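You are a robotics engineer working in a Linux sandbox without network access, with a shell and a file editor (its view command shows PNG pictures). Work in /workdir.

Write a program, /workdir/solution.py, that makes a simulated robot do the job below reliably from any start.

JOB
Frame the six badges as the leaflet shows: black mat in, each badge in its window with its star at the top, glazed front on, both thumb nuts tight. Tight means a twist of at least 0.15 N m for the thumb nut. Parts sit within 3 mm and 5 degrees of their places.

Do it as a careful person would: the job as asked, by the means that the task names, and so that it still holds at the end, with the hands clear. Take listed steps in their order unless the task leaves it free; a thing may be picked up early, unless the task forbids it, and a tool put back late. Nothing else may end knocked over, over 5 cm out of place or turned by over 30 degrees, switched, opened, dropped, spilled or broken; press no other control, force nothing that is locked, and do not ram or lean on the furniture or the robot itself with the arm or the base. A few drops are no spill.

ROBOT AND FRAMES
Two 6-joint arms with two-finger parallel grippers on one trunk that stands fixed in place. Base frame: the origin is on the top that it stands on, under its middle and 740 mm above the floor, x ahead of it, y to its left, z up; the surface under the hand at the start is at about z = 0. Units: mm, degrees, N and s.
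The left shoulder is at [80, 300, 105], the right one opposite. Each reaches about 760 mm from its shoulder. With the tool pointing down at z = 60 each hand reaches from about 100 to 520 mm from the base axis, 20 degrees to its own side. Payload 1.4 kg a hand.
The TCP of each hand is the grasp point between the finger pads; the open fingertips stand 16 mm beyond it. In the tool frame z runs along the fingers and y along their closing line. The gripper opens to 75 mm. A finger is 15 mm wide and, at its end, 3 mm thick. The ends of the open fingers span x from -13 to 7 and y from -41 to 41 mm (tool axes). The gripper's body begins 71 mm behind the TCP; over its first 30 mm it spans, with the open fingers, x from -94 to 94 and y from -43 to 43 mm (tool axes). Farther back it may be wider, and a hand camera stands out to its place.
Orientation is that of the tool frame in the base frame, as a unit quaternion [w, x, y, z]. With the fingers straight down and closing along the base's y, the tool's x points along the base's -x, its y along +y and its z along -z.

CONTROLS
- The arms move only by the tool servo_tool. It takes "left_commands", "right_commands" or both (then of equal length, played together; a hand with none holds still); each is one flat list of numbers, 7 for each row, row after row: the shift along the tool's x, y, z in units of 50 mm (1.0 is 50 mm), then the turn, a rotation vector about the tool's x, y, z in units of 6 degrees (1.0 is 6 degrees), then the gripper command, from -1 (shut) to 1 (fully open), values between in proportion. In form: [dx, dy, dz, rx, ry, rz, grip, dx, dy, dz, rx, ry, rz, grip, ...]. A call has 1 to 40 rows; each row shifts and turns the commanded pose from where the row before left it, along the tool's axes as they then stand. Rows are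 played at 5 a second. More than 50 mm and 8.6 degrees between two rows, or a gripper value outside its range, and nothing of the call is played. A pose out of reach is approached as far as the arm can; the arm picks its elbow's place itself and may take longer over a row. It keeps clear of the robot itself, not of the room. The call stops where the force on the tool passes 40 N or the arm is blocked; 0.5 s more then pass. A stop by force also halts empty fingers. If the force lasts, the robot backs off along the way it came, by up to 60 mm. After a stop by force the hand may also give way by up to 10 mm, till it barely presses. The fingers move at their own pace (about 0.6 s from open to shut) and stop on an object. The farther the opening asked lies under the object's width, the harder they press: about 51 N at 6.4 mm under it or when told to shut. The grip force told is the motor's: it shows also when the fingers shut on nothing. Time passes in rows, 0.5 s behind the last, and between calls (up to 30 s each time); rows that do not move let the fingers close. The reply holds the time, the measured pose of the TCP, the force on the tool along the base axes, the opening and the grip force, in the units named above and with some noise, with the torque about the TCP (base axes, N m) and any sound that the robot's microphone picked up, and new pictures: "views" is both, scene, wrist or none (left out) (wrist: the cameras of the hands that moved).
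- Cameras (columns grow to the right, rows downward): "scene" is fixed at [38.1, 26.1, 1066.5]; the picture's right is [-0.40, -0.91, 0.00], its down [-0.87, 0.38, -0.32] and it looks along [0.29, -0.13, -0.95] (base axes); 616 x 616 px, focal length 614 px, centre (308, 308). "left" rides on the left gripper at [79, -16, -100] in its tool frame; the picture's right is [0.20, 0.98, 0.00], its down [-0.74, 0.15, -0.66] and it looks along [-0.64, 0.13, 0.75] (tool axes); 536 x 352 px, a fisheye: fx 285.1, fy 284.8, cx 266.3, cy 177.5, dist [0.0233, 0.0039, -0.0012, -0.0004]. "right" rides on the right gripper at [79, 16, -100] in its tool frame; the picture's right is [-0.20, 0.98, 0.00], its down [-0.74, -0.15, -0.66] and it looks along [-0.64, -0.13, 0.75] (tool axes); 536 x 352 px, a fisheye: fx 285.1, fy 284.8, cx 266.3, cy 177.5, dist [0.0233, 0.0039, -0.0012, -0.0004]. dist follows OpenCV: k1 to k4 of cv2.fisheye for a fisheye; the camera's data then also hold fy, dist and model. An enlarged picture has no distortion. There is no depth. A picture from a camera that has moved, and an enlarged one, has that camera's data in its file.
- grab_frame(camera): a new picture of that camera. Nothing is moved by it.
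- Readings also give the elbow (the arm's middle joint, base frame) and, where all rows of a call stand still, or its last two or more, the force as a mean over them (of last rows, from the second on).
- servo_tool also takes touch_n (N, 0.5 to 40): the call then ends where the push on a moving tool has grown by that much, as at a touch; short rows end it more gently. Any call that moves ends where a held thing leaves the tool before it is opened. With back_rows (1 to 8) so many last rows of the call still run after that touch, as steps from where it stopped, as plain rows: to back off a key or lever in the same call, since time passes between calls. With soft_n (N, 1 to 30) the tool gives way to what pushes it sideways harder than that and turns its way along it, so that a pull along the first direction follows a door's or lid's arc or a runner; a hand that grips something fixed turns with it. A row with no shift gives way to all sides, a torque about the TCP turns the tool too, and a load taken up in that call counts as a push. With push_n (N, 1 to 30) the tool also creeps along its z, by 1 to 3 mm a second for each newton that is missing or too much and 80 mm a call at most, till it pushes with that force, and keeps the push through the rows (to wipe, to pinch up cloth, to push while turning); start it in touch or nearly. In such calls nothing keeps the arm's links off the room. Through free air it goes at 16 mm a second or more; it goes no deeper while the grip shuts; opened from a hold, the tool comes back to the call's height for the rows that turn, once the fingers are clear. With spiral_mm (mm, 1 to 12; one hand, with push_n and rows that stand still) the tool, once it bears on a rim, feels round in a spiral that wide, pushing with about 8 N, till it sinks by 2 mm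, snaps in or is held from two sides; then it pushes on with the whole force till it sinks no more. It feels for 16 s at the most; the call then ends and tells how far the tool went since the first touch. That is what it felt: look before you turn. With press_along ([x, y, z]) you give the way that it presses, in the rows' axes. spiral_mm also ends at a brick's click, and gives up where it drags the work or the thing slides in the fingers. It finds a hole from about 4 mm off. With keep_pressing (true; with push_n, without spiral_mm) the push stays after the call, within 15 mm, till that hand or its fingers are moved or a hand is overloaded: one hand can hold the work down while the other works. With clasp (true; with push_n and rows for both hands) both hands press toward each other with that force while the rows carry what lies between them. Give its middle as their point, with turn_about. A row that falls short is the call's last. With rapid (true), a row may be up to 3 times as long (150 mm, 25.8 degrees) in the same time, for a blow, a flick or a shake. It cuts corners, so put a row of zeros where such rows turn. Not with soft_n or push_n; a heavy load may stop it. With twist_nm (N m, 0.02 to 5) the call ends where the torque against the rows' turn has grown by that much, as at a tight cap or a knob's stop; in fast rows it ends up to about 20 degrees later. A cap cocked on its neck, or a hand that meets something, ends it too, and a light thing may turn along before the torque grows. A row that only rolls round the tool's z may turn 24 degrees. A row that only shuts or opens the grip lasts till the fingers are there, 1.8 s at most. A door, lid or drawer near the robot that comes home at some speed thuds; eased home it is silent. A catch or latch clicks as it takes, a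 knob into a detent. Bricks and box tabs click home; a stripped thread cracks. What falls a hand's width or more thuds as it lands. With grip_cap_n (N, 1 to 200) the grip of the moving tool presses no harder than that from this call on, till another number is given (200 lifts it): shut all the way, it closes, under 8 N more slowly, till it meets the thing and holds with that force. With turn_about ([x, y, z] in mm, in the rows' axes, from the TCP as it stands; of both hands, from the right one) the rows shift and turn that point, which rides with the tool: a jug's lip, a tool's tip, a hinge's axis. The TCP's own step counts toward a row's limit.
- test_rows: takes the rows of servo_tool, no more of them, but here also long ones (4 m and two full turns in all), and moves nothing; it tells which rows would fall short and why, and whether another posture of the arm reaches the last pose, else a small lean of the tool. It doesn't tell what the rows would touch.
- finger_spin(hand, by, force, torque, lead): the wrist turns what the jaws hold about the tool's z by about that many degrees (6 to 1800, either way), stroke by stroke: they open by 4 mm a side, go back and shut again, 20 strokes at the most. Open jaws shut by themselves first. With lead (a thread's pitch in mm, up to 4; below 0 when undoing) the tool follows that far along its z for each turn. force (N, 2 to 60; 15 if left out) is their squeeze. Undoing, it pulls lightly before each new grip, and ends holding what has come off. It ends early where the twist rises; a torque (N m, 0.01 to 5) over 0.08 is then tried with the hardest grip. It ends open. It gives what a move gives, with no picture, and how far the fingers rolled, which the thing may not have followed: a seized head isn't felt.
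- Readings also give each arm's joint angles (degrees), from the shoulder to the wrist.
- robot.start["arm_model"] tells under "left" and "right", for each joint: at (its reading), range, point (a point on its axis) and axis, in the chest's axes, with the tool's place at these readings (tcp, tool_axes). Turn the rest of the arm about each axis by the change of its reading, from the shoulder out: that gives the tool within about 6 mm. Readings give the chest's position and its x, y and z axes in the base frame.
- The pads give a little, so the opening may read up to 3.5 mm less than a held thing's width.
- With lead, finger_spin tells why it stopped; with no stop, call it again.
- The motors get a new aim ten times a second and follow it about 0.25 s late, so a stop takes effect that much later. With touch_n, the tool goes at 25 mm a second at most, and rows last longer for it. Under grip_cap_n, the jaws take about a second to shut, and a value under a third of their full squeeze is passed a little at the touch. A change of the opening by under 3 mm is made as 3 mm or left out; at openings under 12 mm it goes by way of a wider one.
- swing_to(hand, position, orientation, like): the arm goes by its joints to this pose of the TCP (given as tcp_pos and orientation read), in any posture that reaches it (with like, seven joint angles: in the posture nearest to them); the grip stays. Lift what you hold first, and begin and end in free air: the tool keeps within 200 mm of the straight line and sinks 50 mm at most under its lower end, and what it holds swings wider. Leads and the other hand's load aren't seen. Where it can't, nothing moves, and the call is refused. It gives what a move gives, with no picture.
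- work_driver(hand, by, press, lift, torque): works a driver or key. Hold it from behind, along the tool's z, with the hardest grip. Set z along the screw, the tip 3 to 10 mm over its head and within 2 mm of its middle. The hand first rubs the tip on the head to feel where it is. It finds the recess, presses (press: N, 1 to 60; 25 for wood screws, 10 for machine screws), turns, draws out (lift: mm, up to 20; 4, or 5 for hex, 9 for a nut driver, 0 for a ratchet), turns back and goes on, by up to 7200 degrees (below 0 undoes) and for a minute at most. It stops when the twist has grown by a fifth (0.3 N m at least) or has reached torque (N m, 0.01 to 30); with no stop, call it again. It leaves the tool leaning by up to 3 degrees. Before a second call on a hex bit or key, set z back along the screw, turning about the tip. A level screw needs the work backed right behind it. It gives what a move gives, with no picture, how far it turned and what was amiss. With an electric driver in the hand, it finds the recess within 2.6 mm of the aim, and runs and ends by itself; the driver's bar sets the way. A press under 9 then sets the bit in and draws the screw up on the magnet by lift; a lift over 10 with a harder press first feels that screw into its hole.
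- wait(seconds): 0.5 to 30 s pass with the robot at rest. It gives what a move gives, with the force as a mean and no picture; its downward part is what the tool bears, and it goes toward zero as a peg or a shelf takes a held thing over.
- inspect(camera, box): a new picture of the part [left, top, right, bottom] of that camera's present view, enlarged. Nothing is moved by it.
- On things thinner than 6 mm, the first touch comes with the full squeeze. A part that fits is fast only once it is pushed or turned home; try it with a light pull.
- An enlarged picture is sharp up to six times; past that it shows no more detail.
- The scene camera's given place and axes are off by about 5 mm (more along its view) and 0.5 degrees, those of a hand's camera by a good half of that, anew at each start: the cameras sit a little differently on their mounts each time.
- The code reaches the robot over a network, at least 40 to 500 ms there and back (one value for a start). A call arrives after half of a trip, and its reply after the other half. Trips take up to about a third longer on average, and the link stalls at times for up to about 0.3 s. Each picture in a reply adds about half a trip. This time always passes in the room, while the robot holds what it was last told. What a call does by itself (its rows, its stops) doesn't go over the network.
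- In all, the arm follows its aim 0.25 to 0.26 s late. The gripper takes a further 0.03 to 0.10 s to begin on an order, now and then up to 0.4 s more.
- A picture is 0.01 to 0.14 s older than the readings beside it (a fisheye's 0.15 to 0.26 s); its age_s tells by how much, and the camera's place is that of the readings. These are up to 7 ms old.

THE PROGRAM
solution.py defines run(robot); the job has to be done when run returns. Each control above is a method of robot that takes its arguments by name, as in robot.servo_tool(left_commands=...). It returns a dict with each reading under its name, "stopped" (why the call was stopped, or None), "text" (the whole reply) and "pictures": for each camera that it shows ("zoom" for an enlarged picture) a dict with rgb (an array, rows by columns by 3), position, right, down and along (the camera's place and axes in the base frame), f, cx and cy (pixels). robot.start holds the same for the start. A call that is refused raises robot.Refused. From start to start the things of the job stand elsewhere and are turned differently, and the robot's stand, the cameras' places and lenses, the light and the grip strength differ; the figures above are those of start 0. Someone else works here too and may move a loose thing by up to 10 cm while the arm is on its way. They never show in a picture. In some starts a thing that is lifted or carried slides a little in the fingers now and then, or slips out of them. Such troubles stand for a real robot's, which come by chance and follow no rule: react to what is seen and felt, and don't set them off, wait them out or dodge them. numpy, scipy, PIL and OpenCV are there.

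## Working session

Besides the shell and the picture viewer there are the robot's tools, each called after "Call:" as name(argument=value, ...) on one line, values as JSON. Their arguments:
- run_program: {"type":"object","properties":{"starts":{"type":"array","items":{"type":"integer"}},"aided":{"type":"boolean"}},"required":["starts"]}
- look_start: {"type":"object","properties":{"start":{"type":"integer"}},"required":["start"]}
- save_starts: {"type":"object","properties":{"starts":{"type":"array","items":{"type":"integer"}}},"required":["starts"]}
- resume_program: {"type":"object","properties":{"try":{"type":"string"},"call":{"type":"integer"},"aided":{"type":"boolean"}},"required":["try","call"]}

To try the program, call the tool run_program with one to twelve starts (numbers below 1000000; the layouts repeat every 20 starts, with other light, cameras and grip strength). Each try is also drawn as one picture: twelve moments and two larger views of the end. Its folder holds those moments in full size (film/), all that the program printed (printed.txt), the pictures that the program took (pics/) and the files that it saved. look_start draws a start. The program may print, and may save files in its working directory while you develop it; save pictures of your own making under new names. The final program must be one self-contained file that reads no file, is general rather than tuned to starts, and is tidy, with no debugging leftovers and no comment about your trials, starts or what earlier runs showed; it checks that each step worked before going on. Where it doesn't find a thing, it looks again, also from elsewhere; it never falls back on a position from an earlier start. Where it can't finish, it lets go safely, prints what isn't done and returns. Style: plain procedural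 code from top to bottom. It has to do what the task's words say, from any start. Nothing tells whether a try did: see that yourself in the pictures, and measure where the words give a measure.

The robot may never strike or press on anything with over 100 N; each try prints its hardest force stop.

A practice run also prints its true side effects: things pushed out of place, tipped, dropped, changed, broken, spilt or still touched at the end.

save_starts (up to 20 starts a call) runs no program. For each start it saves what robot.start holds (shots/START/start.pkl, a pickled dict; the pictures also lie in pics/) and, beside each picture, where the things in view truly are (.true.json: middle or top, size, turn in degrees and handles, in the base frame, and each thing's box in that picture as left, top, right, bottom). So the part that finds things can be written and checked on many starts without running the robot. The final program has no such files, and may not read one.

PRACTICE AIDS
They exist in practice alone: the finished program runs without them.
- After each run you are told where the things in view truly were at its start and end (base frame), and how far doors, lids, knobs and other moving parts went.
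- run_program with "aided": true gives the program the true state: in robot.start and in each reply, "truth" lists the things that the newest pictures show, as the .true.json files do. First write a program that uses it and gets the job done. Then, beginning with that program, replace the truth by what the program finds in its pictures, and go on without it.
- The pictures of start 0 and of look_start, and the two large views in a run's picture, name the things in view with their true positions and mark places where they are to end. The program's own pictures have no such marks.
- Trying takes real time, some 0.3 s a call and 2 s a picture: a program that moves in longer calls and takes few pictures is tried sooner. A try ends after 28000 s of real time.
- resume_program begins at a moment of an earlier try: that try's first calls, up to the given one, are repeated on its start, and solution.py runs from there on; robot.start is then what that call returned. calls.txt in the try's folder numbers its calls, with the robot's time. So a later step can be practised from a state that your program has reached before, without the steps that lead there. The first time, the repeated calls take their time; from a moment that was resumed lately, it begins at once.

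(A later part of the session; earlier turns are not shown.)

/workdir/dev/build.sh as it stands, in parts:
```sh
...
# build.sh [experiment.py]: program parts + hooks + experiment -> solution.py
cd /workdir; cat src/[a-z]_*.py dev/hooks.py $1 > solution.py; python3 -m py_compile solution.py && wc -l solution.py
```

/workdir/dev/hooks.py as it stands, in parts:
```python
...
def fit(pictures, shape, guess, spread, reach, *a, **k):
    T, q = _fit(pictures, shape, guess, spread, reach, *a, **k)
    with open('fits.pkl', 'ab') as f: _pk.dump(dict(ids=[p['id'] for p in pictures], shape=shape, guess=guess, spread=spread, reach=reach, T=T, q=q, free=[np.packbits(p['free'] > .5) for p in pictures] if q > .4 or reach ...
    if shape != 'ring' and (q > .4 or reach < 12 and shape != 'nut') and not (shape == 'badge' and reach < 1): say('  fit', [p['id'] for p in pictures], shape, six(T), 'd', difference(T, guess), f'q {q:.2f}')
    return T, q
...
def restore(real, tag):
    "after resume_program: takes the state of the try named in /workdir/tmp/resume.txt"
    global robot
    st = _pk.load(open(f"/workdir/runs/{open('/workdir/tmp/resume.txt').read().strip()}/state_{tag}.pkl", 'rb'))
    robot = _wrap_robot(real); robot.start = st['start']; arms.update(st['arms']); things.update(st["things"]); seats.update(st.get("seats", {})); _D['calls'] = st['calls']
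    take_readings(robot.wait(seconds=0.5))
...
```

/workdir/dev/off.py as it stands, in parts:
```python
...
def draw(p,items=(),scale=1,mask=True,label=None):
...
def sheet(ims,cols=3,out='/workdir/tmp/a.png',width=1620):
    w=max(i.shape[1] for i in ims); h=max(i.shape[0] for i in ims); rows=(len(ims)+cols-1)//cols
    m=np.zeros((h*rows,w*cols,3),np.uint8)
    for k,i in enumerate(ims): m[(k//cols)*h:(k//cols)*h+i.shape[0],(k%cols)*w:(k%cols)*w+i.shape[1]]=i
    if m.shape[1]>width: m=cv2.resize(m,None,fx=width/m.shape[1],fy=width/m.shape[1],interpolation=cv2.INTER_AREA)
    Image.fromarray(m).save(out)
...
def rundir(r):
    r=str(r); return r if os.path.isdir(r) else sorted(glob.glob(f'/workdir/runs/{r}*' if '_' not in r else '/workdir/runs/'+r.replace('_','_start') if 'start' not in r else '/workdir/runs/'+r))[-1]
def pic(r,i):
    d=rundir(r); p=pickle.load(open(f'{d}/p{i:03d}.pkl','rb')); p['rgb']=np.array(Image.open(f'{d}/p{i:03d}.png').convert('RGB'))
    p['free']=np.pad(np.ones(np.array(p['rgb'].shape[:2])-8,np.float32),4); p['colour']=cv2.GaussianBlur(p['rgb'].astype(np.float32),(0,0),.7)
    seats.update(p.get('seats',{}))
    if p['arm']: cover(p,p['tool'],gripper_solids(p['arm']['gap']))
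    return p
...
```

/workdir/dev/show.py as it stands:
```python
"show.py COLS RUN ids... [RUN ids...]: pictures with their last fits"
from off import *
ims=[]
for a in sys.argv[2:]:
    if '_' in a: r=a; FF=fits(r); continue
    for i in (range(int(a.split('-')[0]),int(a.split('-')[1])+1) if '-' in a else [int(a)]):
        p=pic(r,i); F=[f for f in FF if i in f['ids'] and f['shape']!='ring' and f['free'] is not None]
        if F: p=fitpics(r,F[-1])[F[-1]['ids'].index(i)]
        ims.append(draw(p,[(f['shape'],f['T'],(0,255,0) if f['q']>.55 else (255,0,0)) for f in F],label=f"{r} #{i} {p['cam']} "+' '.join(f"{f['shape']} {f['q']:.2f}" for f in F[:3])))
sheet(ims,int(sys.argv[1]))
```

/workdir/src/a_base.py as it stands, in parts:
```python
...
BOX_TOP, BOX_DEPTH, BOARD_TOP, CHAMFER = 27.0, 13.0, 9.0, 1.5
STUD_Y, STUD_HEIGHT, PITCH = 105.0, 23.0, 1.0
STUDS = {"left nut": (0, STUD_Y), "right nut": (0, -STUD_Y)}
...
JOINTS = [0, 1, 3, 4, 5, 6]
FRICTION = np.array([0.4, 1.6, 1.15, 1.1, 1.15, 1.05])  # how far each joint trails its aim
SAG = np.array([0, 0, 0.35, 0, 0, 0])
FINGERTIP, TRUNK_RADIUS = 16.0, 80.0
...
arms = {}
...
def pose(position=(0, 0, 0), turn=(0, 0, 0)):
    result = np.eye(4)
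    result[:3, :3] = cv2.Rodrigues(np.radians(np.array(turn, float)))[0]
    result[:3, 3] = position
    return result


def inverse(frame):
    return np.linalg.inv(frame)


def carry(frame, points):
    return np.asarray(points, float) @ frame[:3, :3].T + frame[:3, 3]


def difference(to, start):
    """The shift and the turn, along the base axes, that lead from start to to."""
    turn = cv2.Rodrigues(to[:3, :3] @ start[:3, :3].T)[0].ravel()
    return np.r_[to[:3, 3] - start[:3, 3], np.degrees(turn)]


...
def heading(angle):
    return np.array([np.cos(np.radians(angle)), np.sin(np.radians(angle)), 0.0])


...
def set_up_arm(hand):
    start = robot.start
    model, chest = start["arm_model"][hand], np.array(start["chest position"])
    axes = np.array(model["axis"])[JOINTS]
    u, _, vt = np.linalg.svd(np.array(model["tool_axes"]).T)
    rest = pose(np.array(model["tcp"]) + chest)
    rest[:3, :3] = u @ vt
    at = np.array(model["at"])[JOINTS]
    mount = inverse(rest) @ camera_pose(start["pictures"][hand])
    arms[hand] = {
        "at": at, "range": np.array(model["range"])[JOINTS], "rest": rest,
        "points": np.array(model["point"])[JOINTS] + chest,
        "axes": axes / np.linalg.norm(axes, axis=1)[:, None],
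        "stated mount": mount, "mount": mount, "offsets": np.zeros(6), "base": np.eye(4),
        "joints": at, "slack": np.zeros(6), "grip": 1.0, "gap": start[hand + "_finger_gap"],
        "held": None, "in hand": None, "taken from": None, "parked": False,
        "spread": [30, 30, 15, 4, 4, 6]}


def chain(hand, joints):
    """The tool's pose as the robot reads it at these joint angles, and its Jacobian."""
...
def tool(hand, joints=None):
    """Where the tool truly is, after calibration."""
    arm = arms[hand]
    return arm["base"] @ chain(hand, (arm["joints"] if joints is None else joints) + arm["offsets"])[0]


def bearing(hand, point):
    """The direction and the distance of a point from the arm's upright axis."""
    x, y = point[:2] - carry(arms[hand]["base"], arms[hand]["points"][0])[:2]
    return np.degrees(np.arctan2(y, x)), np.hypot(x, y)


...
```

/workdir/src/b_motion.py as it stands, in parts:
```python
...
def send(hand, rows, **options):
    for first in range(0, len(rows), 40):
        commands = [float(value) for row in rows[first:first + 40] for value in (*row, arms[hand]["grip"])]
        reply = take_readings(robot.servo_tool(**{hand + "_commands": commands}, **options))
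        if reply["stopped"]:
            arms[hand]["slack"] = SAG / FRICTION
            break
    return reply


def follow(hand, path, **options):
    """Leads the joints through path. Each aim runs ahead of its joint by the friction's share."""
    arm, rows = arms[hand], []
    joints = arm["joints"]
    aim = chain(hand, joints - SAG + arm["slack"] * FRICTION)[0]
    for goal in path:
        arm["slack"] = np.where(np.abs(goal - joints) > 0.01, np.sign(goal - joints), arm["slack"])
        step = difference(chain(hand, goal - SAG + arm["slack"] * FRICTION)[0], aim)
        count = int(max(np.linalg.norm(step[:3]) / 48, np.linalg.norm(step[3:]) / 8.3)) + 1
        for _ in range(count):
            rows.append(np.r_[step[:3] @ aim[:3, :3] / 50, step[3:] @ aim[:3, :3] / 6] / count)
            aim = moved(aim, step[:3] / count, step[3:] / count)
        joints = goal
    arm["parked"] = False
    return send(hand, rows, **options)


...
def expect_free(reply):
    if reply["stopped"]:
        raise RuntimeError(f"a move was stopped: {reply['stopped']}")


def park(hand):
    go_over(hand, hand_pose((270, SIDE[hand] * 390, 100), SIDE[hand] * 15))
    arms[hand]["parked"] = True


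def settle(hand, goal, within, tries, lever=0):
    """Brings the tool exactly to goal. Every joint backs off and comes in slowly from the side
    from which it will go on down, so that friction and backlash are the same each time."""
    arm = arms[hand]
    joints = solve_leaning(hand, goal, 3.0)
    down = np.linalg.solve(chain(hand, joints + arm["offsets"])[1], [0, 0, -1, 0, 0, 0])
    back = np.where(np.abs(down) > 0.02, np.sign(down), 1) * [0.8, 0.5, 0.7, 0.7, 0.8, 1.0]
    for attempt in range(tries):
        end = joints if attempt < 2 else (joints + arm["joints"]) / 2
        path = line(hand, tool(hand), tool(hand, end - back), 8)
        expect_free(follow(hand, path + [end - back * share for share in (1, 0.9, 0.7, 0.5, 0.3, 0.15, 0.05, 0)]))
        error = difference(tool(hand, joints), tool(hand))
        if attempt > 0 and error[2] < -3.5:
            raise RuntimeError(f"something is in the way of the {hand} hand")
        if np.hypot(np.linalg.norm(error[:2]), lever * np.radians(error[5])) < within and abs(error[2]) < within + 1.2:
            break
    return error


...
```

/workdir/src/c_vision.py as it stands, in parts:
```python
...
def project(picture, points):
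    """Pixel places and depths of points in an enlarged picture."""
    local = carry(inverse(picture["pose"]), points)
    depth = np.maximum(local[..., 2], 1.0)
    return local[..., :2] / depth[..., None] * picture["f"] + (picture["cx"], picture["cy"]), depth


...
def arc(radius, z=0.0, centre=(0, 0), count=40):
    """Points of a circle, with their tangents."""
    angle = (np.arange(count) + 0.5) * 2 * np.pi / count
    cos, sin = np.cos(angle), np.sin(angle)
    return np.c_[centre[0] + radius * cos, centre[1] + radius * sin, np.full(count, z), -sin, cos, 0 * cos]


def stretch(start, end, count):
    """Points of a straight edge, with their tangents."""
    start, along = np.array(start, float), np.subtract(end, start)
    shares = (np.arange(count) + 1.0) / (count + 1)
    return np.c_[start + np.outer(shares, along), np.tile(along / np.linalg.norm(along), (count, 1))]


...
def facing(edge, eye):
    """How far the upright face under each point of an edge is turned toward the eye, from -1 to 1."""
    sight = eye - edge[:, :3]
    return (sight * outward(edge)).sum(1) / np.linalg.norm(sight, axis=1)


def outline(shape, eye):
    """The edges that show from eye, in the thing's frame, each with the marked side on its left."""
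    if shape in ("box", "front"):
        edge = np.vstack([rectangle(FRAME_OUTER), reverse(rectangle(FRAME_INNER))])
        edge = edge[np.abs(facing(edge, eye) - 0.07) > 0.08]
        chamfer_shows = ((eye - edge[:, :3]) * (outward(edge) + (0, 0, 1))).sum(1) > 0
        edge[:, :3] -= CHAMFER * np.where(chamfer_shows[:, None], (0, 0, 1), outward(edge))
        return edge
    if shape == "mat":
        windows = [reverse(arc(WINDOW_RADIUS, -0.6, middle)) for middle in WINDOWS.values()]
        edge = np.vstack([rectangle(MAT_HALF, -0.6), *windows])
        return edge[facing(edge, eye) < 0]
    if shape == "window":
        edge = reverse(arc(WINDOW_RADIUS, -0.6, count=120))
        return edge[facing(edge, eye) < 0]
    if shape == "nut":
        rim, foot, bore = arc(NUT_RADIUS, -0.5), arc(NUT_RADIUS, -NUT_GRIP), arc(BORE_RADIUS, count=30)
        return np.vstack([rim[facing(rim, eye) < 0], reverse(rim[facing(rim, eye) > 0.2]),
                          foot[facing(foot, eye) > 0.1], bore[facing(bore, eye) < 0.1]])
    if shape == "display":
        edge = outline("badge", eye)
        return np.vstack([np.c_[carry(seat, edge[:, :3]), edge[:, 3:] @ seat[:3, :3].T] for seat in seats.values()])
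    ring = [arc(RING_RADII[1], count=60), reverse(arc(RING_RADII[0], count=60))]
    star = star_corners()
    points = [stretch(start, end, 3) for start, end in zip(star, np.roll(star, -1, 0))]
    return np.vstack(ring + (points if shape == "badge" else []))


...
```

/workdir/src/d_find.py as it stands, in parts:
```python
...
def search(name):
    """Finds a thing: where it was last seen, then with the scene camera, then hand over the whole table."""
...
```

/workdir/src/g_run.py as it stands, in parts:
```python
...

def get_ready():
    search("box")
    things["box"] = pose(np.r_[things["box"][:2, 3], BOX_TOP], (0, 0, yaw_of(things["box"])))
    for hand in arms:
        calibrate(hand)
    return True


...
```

Call:
run_program(starts=[0,20,21,23,25,27])

```text
start 0: the program ran to its end; ended at 279 s after 152 calls; force stops 0; side effects: none; picture: runs/024_start0/film.png
truly, at the start (base frame, mm): window mat middle [459.0, -252.0, 21.0], turned -90.0 degrees; glazed front middle [439.0, 268.0, 27.0], turned -90.0 degrees; red souvenir badge middle [275.0, -252.0, 20.0], turned -55.0 degrees; yellow souvenir badge middle [345.0, -322.0, 20.0], turned -140.0 degrees; green souvenir badge middle [275.0, -182.0, 20.0], turned -70.0 degrees; blue souvenir badge middle [345.0, -182.0, 20.0], turned -115.0 degrees; purple souvenir badge middle [275.0, -322.0, 20.0], turned -30.0 degrees; orange souvenir badge middle [345.0, -252.0, 20.0], turned -130.0 degrees; thumb nut middle [292.0, 225.0, 16.0], turned -90.0 degrees; thumb nut middle [292.0, 305.0, 16.0], turned -90.0 degrees; badge frame work board middle [387.0, 10.0, 10.0], turned -90.0 degrees; shadow box middle [342.0, 10.0, 30.0], turned -90.0 degrees; badge frame leaflet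 middle [647.0, 21.0, 133.0], turned -89.0 degrees
truly, at the end (base frame, mm): window mat middle [459.0, -252.0, 21.0], turned -90.0 degrees; glazed front middle [439.0, 268.0, 27.0], turned -90.0 degrees; red souvenir badge middle [275.0, -252.0, 20.0], turned -55.0 degrees; yellow souvenir badge middle [345.0, -322.0, 20.0], turned -140.0 degrees; green souvenir badge middle [275.0, -182.0, 20.0], turned -70.0 degrees; blue souvenir badge middle [345.0, -182.0, 20.0], turned -115.0 degrees; purple souvenir badge middle [275.0, -322.0, 20.0], turned -30.0 degrees; orange souvenir badge middle [345.0, -252.0, 20.0], turned -130.0 degrees; thumb nut middle [292.0, 225.0, 16.0], turned -90.0 degrees; thumb nut middle [292.0, 305.0, 16.0], turned -90.0 degrees; badge frame leaflet middle [647.0, 21.0, 133.0], turned -89.0 degrees; badge frame work board middle [387.0, 10.0, 10.0], turned -90.0 degrees; shadow box middle [342.0, 10.0, 30.0], turned -90.0 degrees

start 20: the program ran to its end; ended at 278 s after 152 calls; force stops 0; side effects: none; picture: runs/024_start20/film.png
truly, at the start (base frame, mm): window mat middle [459.0, -252.0, 21.0], turned -90.0 degrees; glazed front middle [439.0, 268.0, 27.0], turned -90.0 degrees; red souvenir badge middle [275.0, -252.0, 20.0], turned -55.0 degrees; yellow souvenir badge middle [345.0, -322.0, 20.0], turned -140.0 degrees; green souvenir badge middle [275.0, -182.0, 20.0], turned -70.0 degrees; blue souvenir badge middle [345.0, -182.0, 20.0], turned -115.0 degrees; purple souvenir badge middle [275.0, -322.0, 20.0], turned -30.0 degrees; orange souvenir badge middle [345.0, -252.0, 20.0], turned -130.0 degrees; thumb nut middle [292.0, 225.0, 16.0], turned -90.0 degrees; thumb nut middle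 [292.0, 305.0, 16.0], turned -90.0 degrees; badge frame work board middle [387.0, 10.0, 10.0], turned -90.0 degrees; shadow box middle [342.0, 10.0, 30.0], turned -90.0 degrees; badge frame leaflet middle [647.0, 21.0, 133.0], turned -89.0 degrees
truly, at the end (base frame, mm): window mat middle [459.0, -252.0, 21.0], turned -90.0 degrees; glazed front middle [439.0, 268.0, 27.0], turned -90.0 degrees; red souvenir badge middle [275.0, -252.0, 20.0], turned -55.0 degrees; yellow souvenir badge middle [345.0, -322.0, 20.0], turned -140.0 degrees; green souvenir badge middle [275.0, -182.0, 20.0], turned -70.0 degrees; blue souvenir badge middle [345.0, -182.0, 20.0], turned -115.0 degrees; purple souvenir badge middle [275.0, -322.0, 20.0], turned -30.0 degrees; orange souvenir badge middle [345.0, -252.0, 20.0], turned -130.0 degrees; thumb nut middle [292.0, 225.0, 16.0], turned -90.0 degrees; thumb nut middle [292.0, 305.0, 16.0], turned -90.0 degrees; badge frame leaflet middle [647.0, 21.0, 133.0], turned -89.0 degrees; badge frame work board middle [387.0, 10.0, 10.0], turned -90.0 degrees; shadow box middle [342.0, 10.0, 30.0], turned -90.0 degrees

start 21: the program ran to its end; ended at 245 s after 152 calls; force stops 0; side effects: none; picture: runs/024_start21/film.png
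truly, at the start (base frame, mm): window mat middle [409.0, -252.0, 21.0], turned -90.0 degrees; glazed front middle [389.0, 268.0, 27.0], turned -90.0 degrees; red souvenir badge middle [225.0, -252.0, 20.0], turned -55.0 degrees; yellow souvenir badge middle [295.0, -322.0, 20.0], turned -140.0 degrees; green souvenir badge middle [225.0, -182.0, 20.0], turned -70.0 degrees; blue souvenir badge middle [295.0, -182.0, 20.0], turned -115.0 degrees; purple souvenir badge middle [225.0, -322.0, 20.0], turned -30.0 degrees; orange souvenir badge middle [295.0, -252.0, 20.0], turned -130.0 degrees; thumb nut middle [242.0, 225.0, 16.0], turned -90.0 degrees; thumb nut middle [242.0, 305.0, 16.0], turned -90.0 degrees; badge frame work board middle [337.0, 10.0, 10.0], turned -90.0 degrees; shadow box middle [292.0, 10.0, 30.0], turned -90.0 degrees; badge frame leaflet middle [597.0, 37.0, 133.0], turned -91.0 degrees
truly, at the end (base frame, mm): window mat middle [409.0, -252.0, 21.0], turned -90.0 degrees; glazed front middle [389.0, 268.0, 27.0], turned -90.0 degrees; red souvenir badge middle [225.0, -252.0, 20.0], turned -55.0 degrees; yellow souvenir badge middle [295.0, -322.0, 20.0], turned -140.0 degrees; green souvenir badge middle [225.0, -182.0, 20.0], turned -70.0 degrees; blue souvenir badge middle [295.0, -182.0, 20.0], turned -115.0 degrees; purple souvenir badge middle [225.0, -322.0, 20.0], turned -30.0 degrees; orange souvenir badge middle [295.0, -252.0, 20.0], turned -130.0 degrees; thumb nut middle [242.0, 225.0, 16.0], turned -90.0 degrees; thumb nut middle [242.0, 305.0, 16.0], turned -90.0 degrees; badge frame leaflet middle [597.0, 37.0, 133.0], turned -91.0 degrees; badge frame work board middle [337.0, 10.0, 10.0], turned -90.0 degrees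; shadow box middle [292.0, 10.0, 30.0], turned -90.0 degrees

start 23: the program ran to its end; ended at 239 s after 152 calls; force stops 0; side effects: none; picture: runs/024_start23/film.png
truly, at the start (base frame, mm): window mat middle [459.0, -102.0, 21.0], turned -90.0 degrees; glazed front middle [439.0, 418.0, 27.0], turned -90.0 degrees; red souvenir badge middle [275.0, -102.0, 20.0], turned -55.0 degrees; yellow souvenir badge middle [345.0, -172.0, 20.0], turned -140.0 degrees; green souvenir badge middle [275.0, -32.0, 20.0], turned -70.0 degrees; blue souvenir badge middle [345.0, -32.0, 20.0], turned -115.0 degrees; purple souvenir badge middle [275.0, -172.0, 20.0], turned -30.0 degrees; orange souvenir badge middle [345.0, -102.0, 20.0], turned -130.0 degrees; thumb nut middle [292.0, 375.0, 16.0], turned -90.0 degrees; thumb nut middle [292.0, 455.0, 16.0], turned -90.0 degrees; badge frame work board middle [387.0, 160.0, 10.0], turned -90.0 degrees; shadow box middle [342.0, 160.0, 30.0], turned -90.0 degrees; badge frame leaflet middle [644.0, 150.0, 133.0], turned -91.0 degrees
truly, at the end (base frame, mm): window mat middle [459.0, -102.0, 21.0], turned -90.0 degrees; glazed front middle [439.0, 418.0, 27.0], turned -90.0 degrees; red souvenir badge middle [275.0, -102.0, 20.0], turned -55.0 degrees; yellow souvenir badge middle [345.0, -172.0, 20.0], turned -140.0 degrees; green souvenir badge middle [275.0, -32.0, 20.0], turned -70.0 degrees; blue souvenir badge middle [345.0, -32.0, 20.0], turned -115.0 degrees; purple souvenir badge middle [275.0, -172.0, 20.0], turned -30.0 degrees; orange souvenir badge middle [345.0, -102.0, 20.0], turned -130.0 degrees; thumb nut middle [292.0, 375.0, 16.0], turned -90.0 degrees; thumb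 nut middle [292.0, 455.0, 16.0], turned -90.0 degrees; badge frame work board middle [387.0, 160.0, 10.0], turned -90.0 degrees; badge frame leaflet middle [644.0, 150.0, 133.0], turned -91.0 degrees; shadow box middle [342.0, 160.0, 30.0], turned -90.0 degrees

start 25: the program ran to its end; ended at 244 s after 152 calls; force stops 0; side effects: none; picture: runs/024_start25/film.png
truly, at the start (base frame, mm): window mat middle [459.0, -102.0, 21.0], turned -90.0 degrees; glazed front middle [439.0, 418.0, 27.0], turned -90.0 degrees; red souvenir badge middle [275.0, -102.0, 20.0], turned -55.0 degrees; yellow souvenir badge middle [345.0, -172.0, 20.0], turned -140.0 degrees; green souvenir badge middle [275.0, -32.0, 20.0], turned -70.0 degrees; blue souvenir badge middle [345.0, -32.0, 20.0], turned -115.0 degrees; purple souvenir badge middle [275.0, -172.0, 20.0], turned -30.0 degrees; orange souvenir badge middle [345.0, -102.0, 20.0], turned -130.0 degrees; thumb nut middle [292.0, 375.0, 16.0], turned -90.0 degrees; thumb nut middle [292.0, 455.0, 16.0], turned -90.0 degrees; badge frame work board middle [387.0, 160.0, 10.0], turned -90.0 degrees; shadow box middle [342.0, 160.0, 30.0], turned -90.0 degrees; badge frame leaflet middle [642.0, 160.0, 133.0], turned -90.0 degrees
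truly, at the end (base frame, mm): window mat middle [459.0, -102.0, 21.0], turned -90.0 degrees; glazed front middle [439.0, 418.0, 27.0], turned -90.0 degrees; red souvenir badge middle [275.0, -102.0, 20.0], turned -55.0 degrees; yellow souvenir badge middle [345.0, -172.0, 20.0], turned -140.0 degrees; green souvenir badge middle [275.0, -32.0, 20.0], turned -70.0 degrees; blue souvenir badge middle [345.0, -32.0, 20.0], turned -115.0 degrees; purple souvenir badge middle [275.0, -172.0, 20.0], turned -30.0 degrees; orange souvenir badge middle [345.0, -102.0, 20.0], turned -130.0 degrees; thumb nut middle [292.0, 375.0, 16.0], turned -90.0 degrees; thumb nut middle [292.0, 455.0, 16.0], turned -90.0 degrees; badge frame work board middle [387.0, 160.0, 10.0], turned -90.0 degrees; badge frame leaflet middle [642.0, 160.0, 133.0], turned -90.0 degrees; shadow box middle [342.0, 160.0, 30.0], turned -90.0 degrees

start 27: the program ran to its end; ended at 229 s after 152 calls; force stops 0; side effects: none; picture: runs/024_start27/film.png
truly, at the start (base frame, mm): window mat middle [409.0, -202.0, 21.0], turned -90.0 degrees; glazed front middle [389.0, 318.0, 27.0], turned -90.0 degrees; red souvenir badge middle [225.0, -202.0, 20.0], turned -55.0 degrees; yellow souvenir badge middle [295.0, -272.0, 20.0], turned -140.0 degrees; green souvenir badge middle [225.0, -132.0, 20.0], turned -70.0 degrees; blue souvenir badge middle [295.0, -132.0, 20.0], turned -115.0 degrees; purple souvenir badge middle [225.0, -272.0, 20.0], turned -30.0 degrees; orange souvenir badge middle [295.0, -202.0, 20.0], turned -130.0 degrees; thumb nut middle [242.0, 275.0, 16.0], turned -90.0 degrees; thumb nut middle [242.0, 355.0, 16.0], turned -90.0 degrees; badge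 frame work board middle [337.0, 60.0, 10.0], turned -90.0 degrees; shadow box middle [292.0, 60.0, 30.0], turned -90.0 degrees; badge frame leaflet middle [592.0, 60.0, 133.0], turned -90.0 degrees
truly, at the end (base frame, mm): window mat middle [409.0, -202.0, 21.0], turned -90.0 degrees; glazed front middle [389.0, 318.0, 27.0], turned -90.0 degrees; red souvenir badge middle [225.0, -202.0, 20.0], turned -55.0 degrees; yellow souvenir badge middle [295.0, -272.0, 20.0], turned -140.0 degrees; green souvenir badge middle [225.0, -132.0, 20.0], turned -70.0 degrees; blue souvenir badge middle [295.0, -132.0, 20.0], turned -115.0 degrees; purple souvenir badge middle [225.0, -272.0, 20.0], turned -30.0 degrees; orange souvenir badge middle [295.0, -202.0, 20.0], turned -130.0 degrees; thumb nut middle [242.0, 275.0, 16.0], turned -90.0 degrees; thumb nut middle [242.0, 355.0, 16.0], turned -90.0 degrees; badge frame leaflet middle [592.0, 60.0, 133.0], turned -90.0 degrees; badge frame work board middle [337.0, 60.0, 10.0], turned -90.0 degrees; shadow box middle [292.0, 60.0, 30.0], turned -90.0 degrees
```

```bash
cd /workdir/dev; cat > t13.py <<'E'
import pickle,numpy as np
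import matplotlib; matplotlib.use('Agg'); import matplotlib.pyplot as plt
np.set_printoptions(linewidth=220,suppress=True,precision=2)
fig,ax=plt.subplots(4,6,figsize=(18,11))
for s in (0,20,21,23,25,27):
    o=pickle.load(open(f'../runs/024_start{s}/fr.pkl','rb'))
    for h in('left','right'):
        line=f'{s:2d} {h[0]}'
        for k,rad in enumerate((190,270,330,430)):
            e=[x for x in o if x['h']==h and x['tag']==('step',rad)]
            qc=np.array([x['qc'] for x in e]); q=np.array([x['q'] for x in e]); mid=qc[[0,12]].mean(0); lag=qc-q
            a,b=lag[10:13].mean(0),lag[22:25].mean(0)
            line+=f'  r{rad} F{np.abs(a-b)/2}'
            if s in(0,23,27) and h=='right':
                for j in range(6): ax[k,j].plot(qc[:,j]-mid[j],q[:,j]-mid[j],'.-',label=str(s)); ax[k,j].grid(True); ax[k,j].set_title(f'r{rad} j{j+1}')
        print(line)
ax[0,0].legend(); plt.tight_layout(); plt.savefig('../tmp/a.png',dpi=85)
E
python3 t13.py
```

```text
Traceback (most recent call last):
  File "/workdir/dev/t13.py", line 2, in <module>
    import matplotlib; matplotlib.use('Agg'); import matplotlib.pyplot as plt
    ^^^^^^^^^^^^^^^^^
ModuleNotFoundError: No module named 'matplotlib'
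```

```bash
cd /workdir/dev; cat > t13.py <<'E'
import pickle,numpy as np
np.set_printoptions(linewidth=220,suppress=True,precision=2,floatmode='fixed')
for s in (0,20,21,23,25,27):
    o=pickle.load(open(f'../runs/024_start{s}/fr.pkl','rb'))
    for h in('left','right'):
        line=f'{s:2d} {h[0]}'
        for k,rad in enumerate((190,270,330,430)):
            e=[x for x in o if x['h']==h and x['tag']==('step',rad)]
            qc=np.array([x['qc'] for x in e]); q=np.array([x['q'] for x in e]); mid=qc[[0,12]].mean(0); lag=qc-q
            a,b=lag[10:13].mean(0),lag[22:25].mean(0)
            line+=f'  r{rad} {np.abs(a-b)/2}'
        print(line)
o=pickle.load(open(f'../runs/024_start27/fr.pkl','rb'))
for x in o:
    if x['h']=='right' and x['tag'][1]==270: print(x['tag'],f"{x['t']:.1f}",'q',x['q'],'lag',x['qc']-x['q'],'F',x['F'])
E
python3 t13.py
```

```text
 0 l  r190 [0.48 0.92 1.12 1.04 1.00 0.89]  r270 [0.27 1.30 1.31 1.11 0.94 0.65]  r330 [0.46 1.68 1.34 1.19 0.98 0.85]  r430 [0.35 1.98 1.27 1.16 1.00 0.77]
 0 r  r190 [0.58 0.62 1.14 1.08 1.07 1.06]  r270 [0.51 1.07 1.21 1.17 1.09 1.02]  r330 [0.59 1.67 1.44 1.25 1.11 1.09]  r430 [0.65 1.78 1.19 1.06 1.12 1.09]
20 l  r190 [0.45 0.92 1.14 1.06 0.99 0.92]  r270 [0.33 1.45 1.45 1.21 1.02 0.91]  r330 [0.46 1.67 1.35 1.15 1.00 1.00]  r430 [0.31 2.26 1.73 1.47 0.93 0.71]
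20 r  r190 [0.58 0.81 1.25 1.17 0.99 1.01]  r270 [0.45 1.10 1.19 1.18 0.96 0.88]  r330 [0.50 1.53 1.36 1.18 0.96 0.99]  r430 [0.63 1.71 0.88 0.96 1.04 1.10]
21 l  r190 [0.49 1.15 1.09 0.98 1.28 0.86]  r270 [0.34 1.48 1.23 1.02 1.11 0.62]  r330 [0.54 1.85 1.35 1.14 1.26 0.78]  r430 [0.35 2.05 1.00 2.48 1.25 0.76]
21 r  r190 [0.52 0.94 1.19 1.33 1.07 1.09]  r270 [0.48 1.19 1.15 1.35 1.09 0.96]  r330 [0.46 1.81 1.55 1.58 0.96 1.02]  r430 [0.45 1.87 0.99 1.27 1.00 1.02]
23 l  r190 [0.44 0.76 0.99 1.03 1.15 0.99]  r270 [0.41 1.39 1.28 1.07 1.20 0.95]  r330 [0.48 1.46 1.15 1.02 1.08 1.03]  r430 [0.42 1.86 1.08 1.04 1.16 0.86]
23 r  r190 [0.46 0.95 1.19 1.13 1.32 1.03]  r270 [0.48 1.03 0.96 1.00 1.31 1.07]  r330 [0.54 1.51 1.02 1.10 1.31 1.14]  r430 [0.51 1.77 0.74 0.87 1.33 1.06]
25 l  r190 [0.38 0.72 1.06 1.22 1.10 0.80]  r270 [0.38 1.18 1.19 1.19 1.15 0.84]  r330 [0.42 1.40 1.14 1.12 1.10 0.88]  r430 [0.42 1.72 0.98 1.09 1.12 0.87]
25 r  r190 [0.47 0.83 1.16 1.14 1.17 0.99]  r270 [0.60 1.21 1.22 1.18 1.35 1.03]  r330 [0.47 1.55 1.16 1.05 1.04 1.07]  r430 [0.56 1.96 1.26 1.13 1.10 0.96]
27 l  r190 [0.56 0.85 1.27 1.44 0.86 0.95]  r270 [0.57 1.33 1.38 1.37 1.01 0.93]  r330 [0.72 1.58 1.45 1.46 1.01 1.00]  r430 [0.43 1.90 1.15 1.43 0.83 0.89]
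27 r  r190 [0.47 1.07 1.13 1.37 1.04 0.96]  r270 [0.56 1.33 1.12 1.43 1.09 1.11]  r330 [0.50 1.80 1.27 1.51 1.08 0.98]  r430 [0.49 1.99 1.07 1.37 1.00 0.93]
('arrive', 270) 119.8 q [ 12.05   4.20 102.49  74.94  90.89  50.85] lag [ 0.53  0.73 -0.96 -1.38 -0.89  1.73] F [-4.30 -1.30 -1.80 -0.09  0.04 -0.03]
('step', 270) 121.8 q [13.65  7.14 99.51 75.32 91.86 54.90] lag [ 0.44  0.79 -0.98  1.24  1.14  0.68] F [-4.30 -2.10 -3.20  0.08 -0.09  0.10]
('step', 270) 123.0 q [13.66  7.12 99.48 75.34 92.01 55.06] lag [ 0.17  0.31 -0.46  0.72  0.49  0.02] F [-1.30 -0.20 -0.90  0.07 -0.04  0.02]
('step', 270) 124.2 q [13.58  7.16 99.44 75.20 91.83 54.97] lag [ 0.00 -0.24  0.09  0.35  0.17 -0.39] F [ 0.60  0.20  0.60  0.01 -0.01 -0.02]
('step', 270) 125.4 q [13.35  7.03 99.54 75.06 91.80 54.85] lag [-0.02 -0.61  0.48 -0.01 -0.30 -0.77] F [ 1.40  1.60  0.80 -0.04  0.02 -0.05]
('step', 270) 126.6 q [13.30  7.00 99.80 75.02 91.68 54.33] lag [-0.22 -1.08  0.72 -0.46 -0.68 -0.75] F [ 2.90  1.80  1.40 -0.07  0.02 -0.04]
('step', 270) 127.8 q [ 13.15   6.96 100.25  75.05  91.53  54.18] lag [-0.32 -1.54  0.78 -1.00 -1.03 -1.10] F [ 4.10  2.20  1.10 -0.05  0.04 -0.03]
('step', 270) 129.0 q [ 13.01   6.45 100.67  74.69  90.87  53.62] lag [-0.42 -1.53  0.86 -1.14 -0.87 -1.04] F [ 4.20  1.50  1.80 -0.08  0.02 -0.05]
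('step', 270) 130.2 q [ 12.98   6.16 100.96  74.41  90.65  53.48] lag [-0.65 -1.74  1.07 -1.35 -1.15 -1.40] F [ 4.40  2.00  1.80 -0.06  0.06 -0.07]
('step', 270) 131.4 q [ 12.48   5.67 101.50  73.95  89.84  52.35] lag [-0.39 -1.75  1.03 -1.40 -0.83 -0.77] F [ 4.90  1.50  1.20 -0.11  0.08 -0.04]
('step', 270) 132.6 q [ 12.38   5.25 101.92  73.51  89.57  52.00] lag [-0.55 -1.82  1.10 -1.46 -1.07 -0.92] F [ 4.50  3.10  1.70 -0.10  0.07 -0.04]
('step', 270) 133.8 q [ 12.06   4.55 102.58  73.04  88.96  51.68] lag [-0.47 -1.63  0.95 -1.48 -0.96 -1.09] F [ 3.90  2.20  1.00 -0.07  0.05 -0.03]
('step', 270) 135.0 q [ 11.99   4.07 102.93  72.74  88.69  51.15] lag [-0.66 -1.65  1.10 -1.68 -1.19 -1.07] F [ 4.50  1.50  1.90 -0.09  0.11 -0.06]
('step', 270) 136.2 q [ 11.35   3.43 103.51  72.02  87.82  50.67] lag [-0.26 -1.51  1.02 -1.47 -0.82 -1.08] F [ 4.10  3.10  1.60 -0.06  0.09 -0.05]
('step', 270) 137.4 q [ 11.35   3.46 103.70  71.90  87.76  50.63] lag [-0.02 -1.04  0.33 -0.85 -0.26 -0.55] F [ 1.90  0.50  1.00 -0.05  0.07  0.00]
('step', 270) 138.8 q [ 11.49   3.41 103.75  71.86  87.92  50.76] lag [ 0.10 -0.49 -0.22 -0.31  0.08 -0.18] F [ 0.50  0.00 -0.80  0.02  0.01 -0.02]
('step', 270) 140.0 q [ 11.70   3.41 103.69  71.97  88.02  50.76] lag [ 0.13  0.02 -0.67  0.08  0.48  0.32] F [-2.60 -0.30 -0.40  0.02  0.02  0.02]
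('step', 270) 141.2 q [ 11.70   3.55 103.56  72.13  88.06  50.76] lag [ 0.38  0.38 -1.03  0.43  0.94  0.82] F [-3.70 -1.50 -1.80  0.08 -0.02  0.03]
('step', 270) 142.4 q [ 11.79   3.65 102.92  72.13  88.52  50.96] lag [ 0.54  0.77 -0.89  0.92  0.98  1.12] F [-4.50 -1.90 -2.90  0.06 -0.04  0.06]
('step', 270) 143.6 q [ 12.11   3.94 102.63  72.27  88.98  51.74] lag [ 0.48  0.99 -1.10  1.29  1.02  0.84] F [-4.30 -1.00 -1.80  0.10 -0.08  0.05]
('step', 270) 144.8 q [ 12.26   4.42 102.40  72.66  89.38  52.03] lag [ 0.57  1.00 -1.37  1.40  1.12  1.05] F [-3.30 -1.50 -2.30  0.07 -0.07  0.06]
('step', 270) 146.1 q [ 12.51   4.91 101.74  73.13  89.87  52.28] lag [ 0.57  1.01 -1.21  1.42  1.13  1.30] F [-4.00 -1.30 -2.30  0.05 -0.05  0.03]
('step', 270) 147.2 q [ 12.91   5.69 100.99  73.90  90.45  53.15] lag [ 0.42  0.74 -0.96  1.15  1.05  0.93] F [-3.50 -2.30 -2.10  0.10 -0.06  0.02]
('step', 270) 148.5 q [ 13.00   6.00 100.61  74.31  90.77  53.39] lag [ 0.59  0.92 -1.08  1.25  1.23  1.19] F [-3.50 -2.40 -2.30  0.10 -0.04  0.03]
('step', 270) 149.7 q [ 13.13   6.34 100.23  74.73  91.34  53.75] lag [ 0.70  1.08 -1.20  1.32  1.16  1.33] F [-4.20 -2.50 -2.30  0.10 -0.09  0.07]
('step', 270) 150.9 q [13.44  6.71 99.93 75.16 91.83 54.68] lag [ 0.65  1.21 -1.40  1.39  1.17  0.90] F [-5.00 -1.70 -2.40  0.10 -0.03  0.00]
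('swing', 270, 1) 151.9 q [ 11.36   3.59 103.15  72.73  88.45  50.99] lag [-0.28 -1.67  1.38 -2.17 -1.45 -1.41] F [ 3.30  1.20  1.80 -0.08  0.08 -0.01]
('wait', 270, 1) 153.4 q [ 11.35   3.51 103.32  72.09  87.97  50.41] lag [-0.26 -1.59  1.20 -1.54 -0.97 -0.83] F [ 3.80  1.00  1.20 -0.10  0.10 -0.05]
('swing', 270, 1) 154.6 q [13.55  6.78 99.87 74.66 91.33 54.17] lag [ 0.53  1.14 -1.35  1.90  1.67  1.41] F [-4.10 -2.50 -2.70  0.09 -0.07  0.07]
('wait', 270, 1) 156.2 q [13.61  6.95 99.56 75.52 91.95 54.75] lag [ 0.48  0.97 -1.03  1.04  1.05  0.83] F [-4.50 -1.40 -2.10  0.05 -0.06  0.05]
('swing', 270, 3) 157.4 q [ 11.66   3.39 103.48  72.34  88.47  51.07] lag [-0.57 -1.46  1.05 -1.79 -1.47 -1.49] F [ 3.90  1.60  2.50 -0.11  0.06 -0.05]
('wait', 270, 3) 159.0 q [ 11.37   3.35 103.89  71.58  87.78  50.43] lag [-0.28 -1.42  0.64 -1.02 -0.78 -0.85] F [ 4.00  0.90  2.40 -0.11  0.11 -0.07]
('swing', 270, 3) 160.2 q [13.61  7.08 99.53 75.00 91.55 54.38] lag [ 0.47  0.85 -1.00  1.55  1.45  1.20] F [-4.10 -1.50 -3.00  0.06 -0.05  0.05]
('wait', 270, 3) 161.8 q [13.53  7.09 99.29 75.51 91.77 54.78] lag [ 0.55  0.83 -0.76  1.04  1.24  0.80] F [-4.10 -1.90 -2.60  0.11 -0.06  0.06]
('swing', 270, 12) 164.8 q [ 11.39   3.76 103.35  72.11  87.80  50.66] lag [-0.30 -1.83  1.18 -1.56 -0.80 -1.08] F [ 4.20  1.80  1.30 -0.08  0.06 -0.05]
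('wait', 270, 12) 166.4 q [ 11.34   3.69 103.43  71.94  87.76  50.51] lag [-0.26 -1.77  1.10 -1.39 -0.76 -0.93] F [ 3.20  1.50  1.70 -0.06  0.07 -0.06]
('swing', 270, 12) 169.4 q [13.60  6.89 99.77 75.14 91.83 54.63] lag [ 0.48  1.03 -1.24  1.41  1.17  0.95] F [-3.40 -2.00 -1.50  0.07 -0.07  0.00]
('wait', 270, 12) 171.0 q [13.61  6.93 99.70 75.24 91.92 54.75] lag [ 0.48  1.00 -1.18  1.32  1.08  0.83] F [-4.20 -1.60 -2.00  0.09 -0.06  0.08]
```

```bash
cd /workdir/dev
python3 show.py 4 023_23 78 85 87 116 023_27 97 106 132 143 023_32 88 119 023_21 91 125
```

```text
(no output)
```

View /workdir/tmp/a.png

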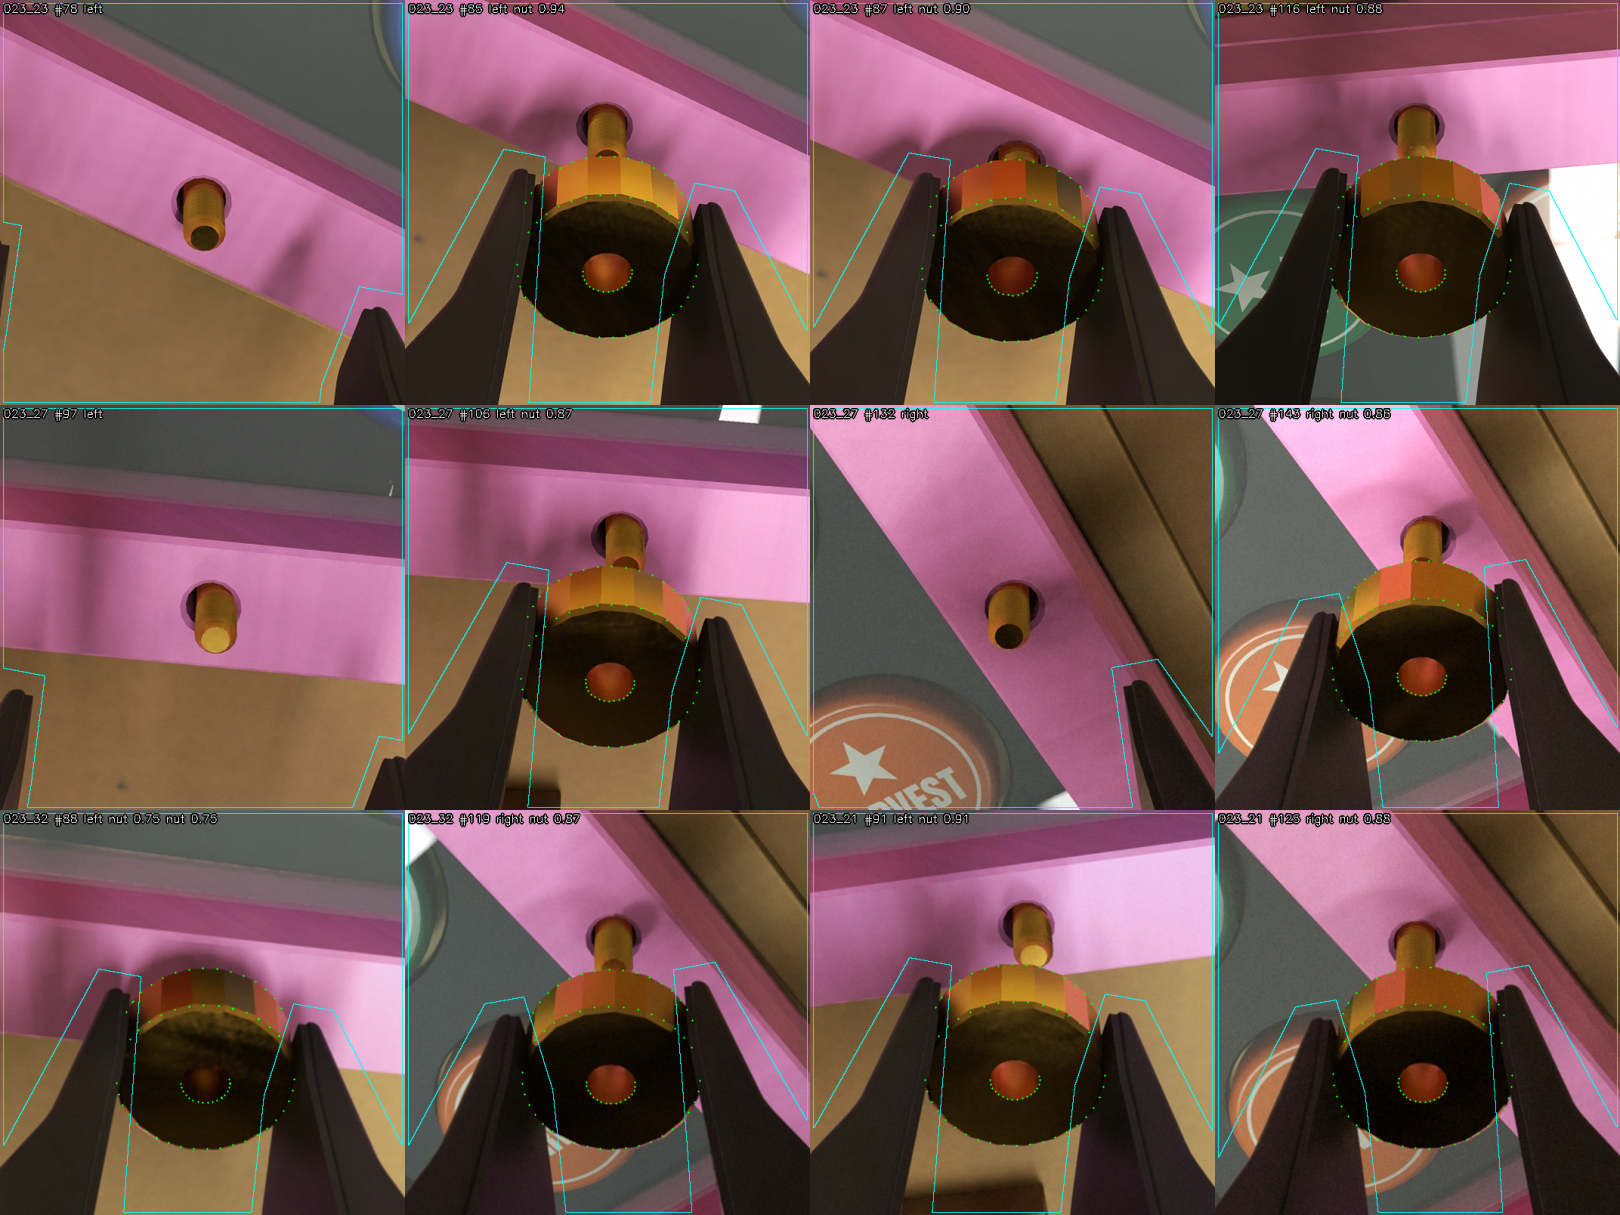

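```bash
cd /workdir; python3 - <<'E'
import re
def sub(f,a,b,n=1):
    s=open(f).read(); assert s.count(a)>=1,(f,a); open(f,'w').write(s.replace(a,b) if n==0 else s.replace(a,b,n))
sub('src/a_base.py','''FRICTION = np.array([0.4, 1.6, 1.15, 1.1, 1.15, 1.05])  # how far each joint trails its aim
''','''FRICTION = np.array([0.5, 0.15, 1.2, 1.2, 1.1, 1.0])  # about how far each joint trails its aim
FRICTION_PER_MM = np.array([0, 0.0043, 0, 0, 0, 0])  # the shoulder's grows with the reach
''')
sub('src/a_base.py','''"joints": at, "slack": np.zeros(6), "grip": 1.0, "gap": start[hand + "_finger_gap"],''','''"joints": at, "slack": np.zeros(6), "friction": FRICTION, "grip": 1.0, "gap": start[hand + "_finger_gap"],''')
sub('src/a_base.py','''STUD_Y, STUD_HEIGHT, PITCH = 105.0, 23.0, 1.0''','''STUD_Y, STUD_HEIGHT, STUD_RADIUS, PITCH = 105.0, 23.0, 3.0, 1.0''')
sub('src/b_motion.py','''SAG / FRICTION''','''SAG / FRICTION''')
sub('src/b_motion.py','''def follow(hand, path, **options):
    """Leads the joints through path. Each aim runs ahead of its joint by the friction's share."""
    arm, rows = arms[hand], []
    joints = arm["joints"]
    aim = chain(hand, joints - SAG + arm["slack"] * FRICTION)[0]
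''','''def aim_for(hand, joints):
    """The commanded pose under which the joints, trailing by their friction, stand at these angles."""
    arm = arms[hand]
    reach = bearing(hand, carry(tool(hand, joints), (0, 0, -100)))[1]
    return chain(hand, joints - SAG + arm["slack"] * (arm["friction"] + FRICTION_PER_MM * reach))[0]


def follow(hand, path, **options):
    """Leads the joints through path."""
    arm, rows = arms[hand], []
    joints = arm["joints"]
    aim = aim_for(hand, joints)
''')
sub('src/b_motion.py','''step = difference(chain(hand, goal - SAG + arm["slack"] * FRICTION)[0], aim)''','''step = difference(aim_for(hand, goal), aim)''')
sub('src/b_motion.py','''def settle(hand''','''def feel_friction(hand):
    """Rocks all joints to and fro. What they lose of each swing is twice the friction not yet allowed for."""
    arm, losses = arms[hand], []
    middle = arm["joints"]
    for side in (1, -1, 1, -1, 1, -1, 1):
        goal = middle + side * np.array([1, 1, -1, 1.5, 1.5, 1.5])
        expect_free(follow(hand, np.linspace(arm["joints"], goal, 9)[1:]))
        losses.append(side * np.sign(goal - middle) * side * (goal - arm["joints"]))
    arm["friction"] = arm["friction"] + np.clip(np.mean(losses[1:], 0) / 2, -0.5, 0.5)


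def settle(hand''')
sub('src/b_motion.py','''losses.append(side * np.sign(goal - middle) * side * (goal - arm["joints"]))''','''losses.append(np.sign(goal - middle) * (goal - arm["joints"]))''')
sub('src/b_motion.py','[0.8, 0.5, 0.7, 0.7, 0.8, 1.0]','[0.8, 0.6, 0.7, 0.7, 0.8, 1.0]')
sub('src/c_vision.py','''    if shape == "display":''','''    if shape == "stud":
        tip, flank = arc(STUD_RADIUS, -1), STUD_RADIUS * heading(np.degrees(np.arctan2(eye[1], eye[0])) + 90)
        return np.vstack([tip[facing(tip, eye) < 0], stretch(flank - (0, 0, 5), flank - (0, 0, 1), 8),
                          stretch(-flank - (0, 0, 1), -flank - (0, 0, 5), 8)])
    if shape == "display":''')
sub('src/c_vision.py','''    if shape == "nut":
        return np.log((red''','''    if shape in ("nut", "stud"):
        return np.log((red''')
sub('src/g_run.py','''def get_ready():
    search("box")''','''def get_ready():
    for hand in arms:
        park(hand)
        feel_friction(hand)
        park(hand)
    search("box")''')
sub('dev/hooks.py',"arms.update(st['arms']);","arms.update(st['arms']); [a.setdefault('friction', FRICTION) for a in arms.values()];")
E
cd dev; cat > t14.py <<'E'
from off import *
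ims=[]
for r,ids in (('023_23',(78,111)),('023_27',(97,132)),('023_32',None),('023_21',None)):
    log=open(rundir(r)+'/log.txt').read().split('\n')
    if ids is None:
        import re
        ids=[int(re.search(r'fit \[(\d+)\]',[l for l in log[k:] if 'fit [' in l][0]).group(1))+1 for k,l in enumerate(log) if '> put_nut' in l]
    for i in ids:
        p=pic(r,i); B=p['things']['box']; y=105 if carry(inverse(B),p['tool'][:3,3])[1]>0 else -105
        g=B@pose((0,y,23)); T,q=fit([p],'stud',g,(2,2,.05,.1,.1,.1),2.5)
        print(r,i,q,difference(inverse(g)@T,np.eye(4)))
        im=draw(p,[('stud',T)],scale=3,mask=False); u=(project(p,T[:3,3])[0]*3).astype(int); ims.append(im[u[1]-250:u[1]+150,u[0]-200:u[0]+200])
sheet(ims,4)
E
python3 t14.py
```

```text
023_23 78 0.972972972972973 [-0.67  0.3   0.    0.    0.    0.  ]
023_23 111 0.9459459459459459 [-0.12 -0.5  -0.    0.    0.    0.  ]
023_27 97 1.0 [-1.45  0.17  0.    0.    0.   -0.  ]
023_27 132 0.918918918918919 [ 0.91  0.11 -0.   -0.   -0.   -0.  ]
023_32 69 0.9722222222222222 [-0.48 -0.02 -0.    0.    0.    0.  ]
023_32 78 1.0 [-0.34  0.04 -0.    0.    0.    0.  ]
023_32 110 0.9444444444444444 [ 0.07 -0.27 -0.    0.   -0.   -0.  ]
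023_21 85 1.0 [-1.03  0.14  0.    0.    0.    0.  ]
023_21 117 0.9166666666666666 [-0.12 -0.01 -0.    0.   -0.   -0.  ]
```

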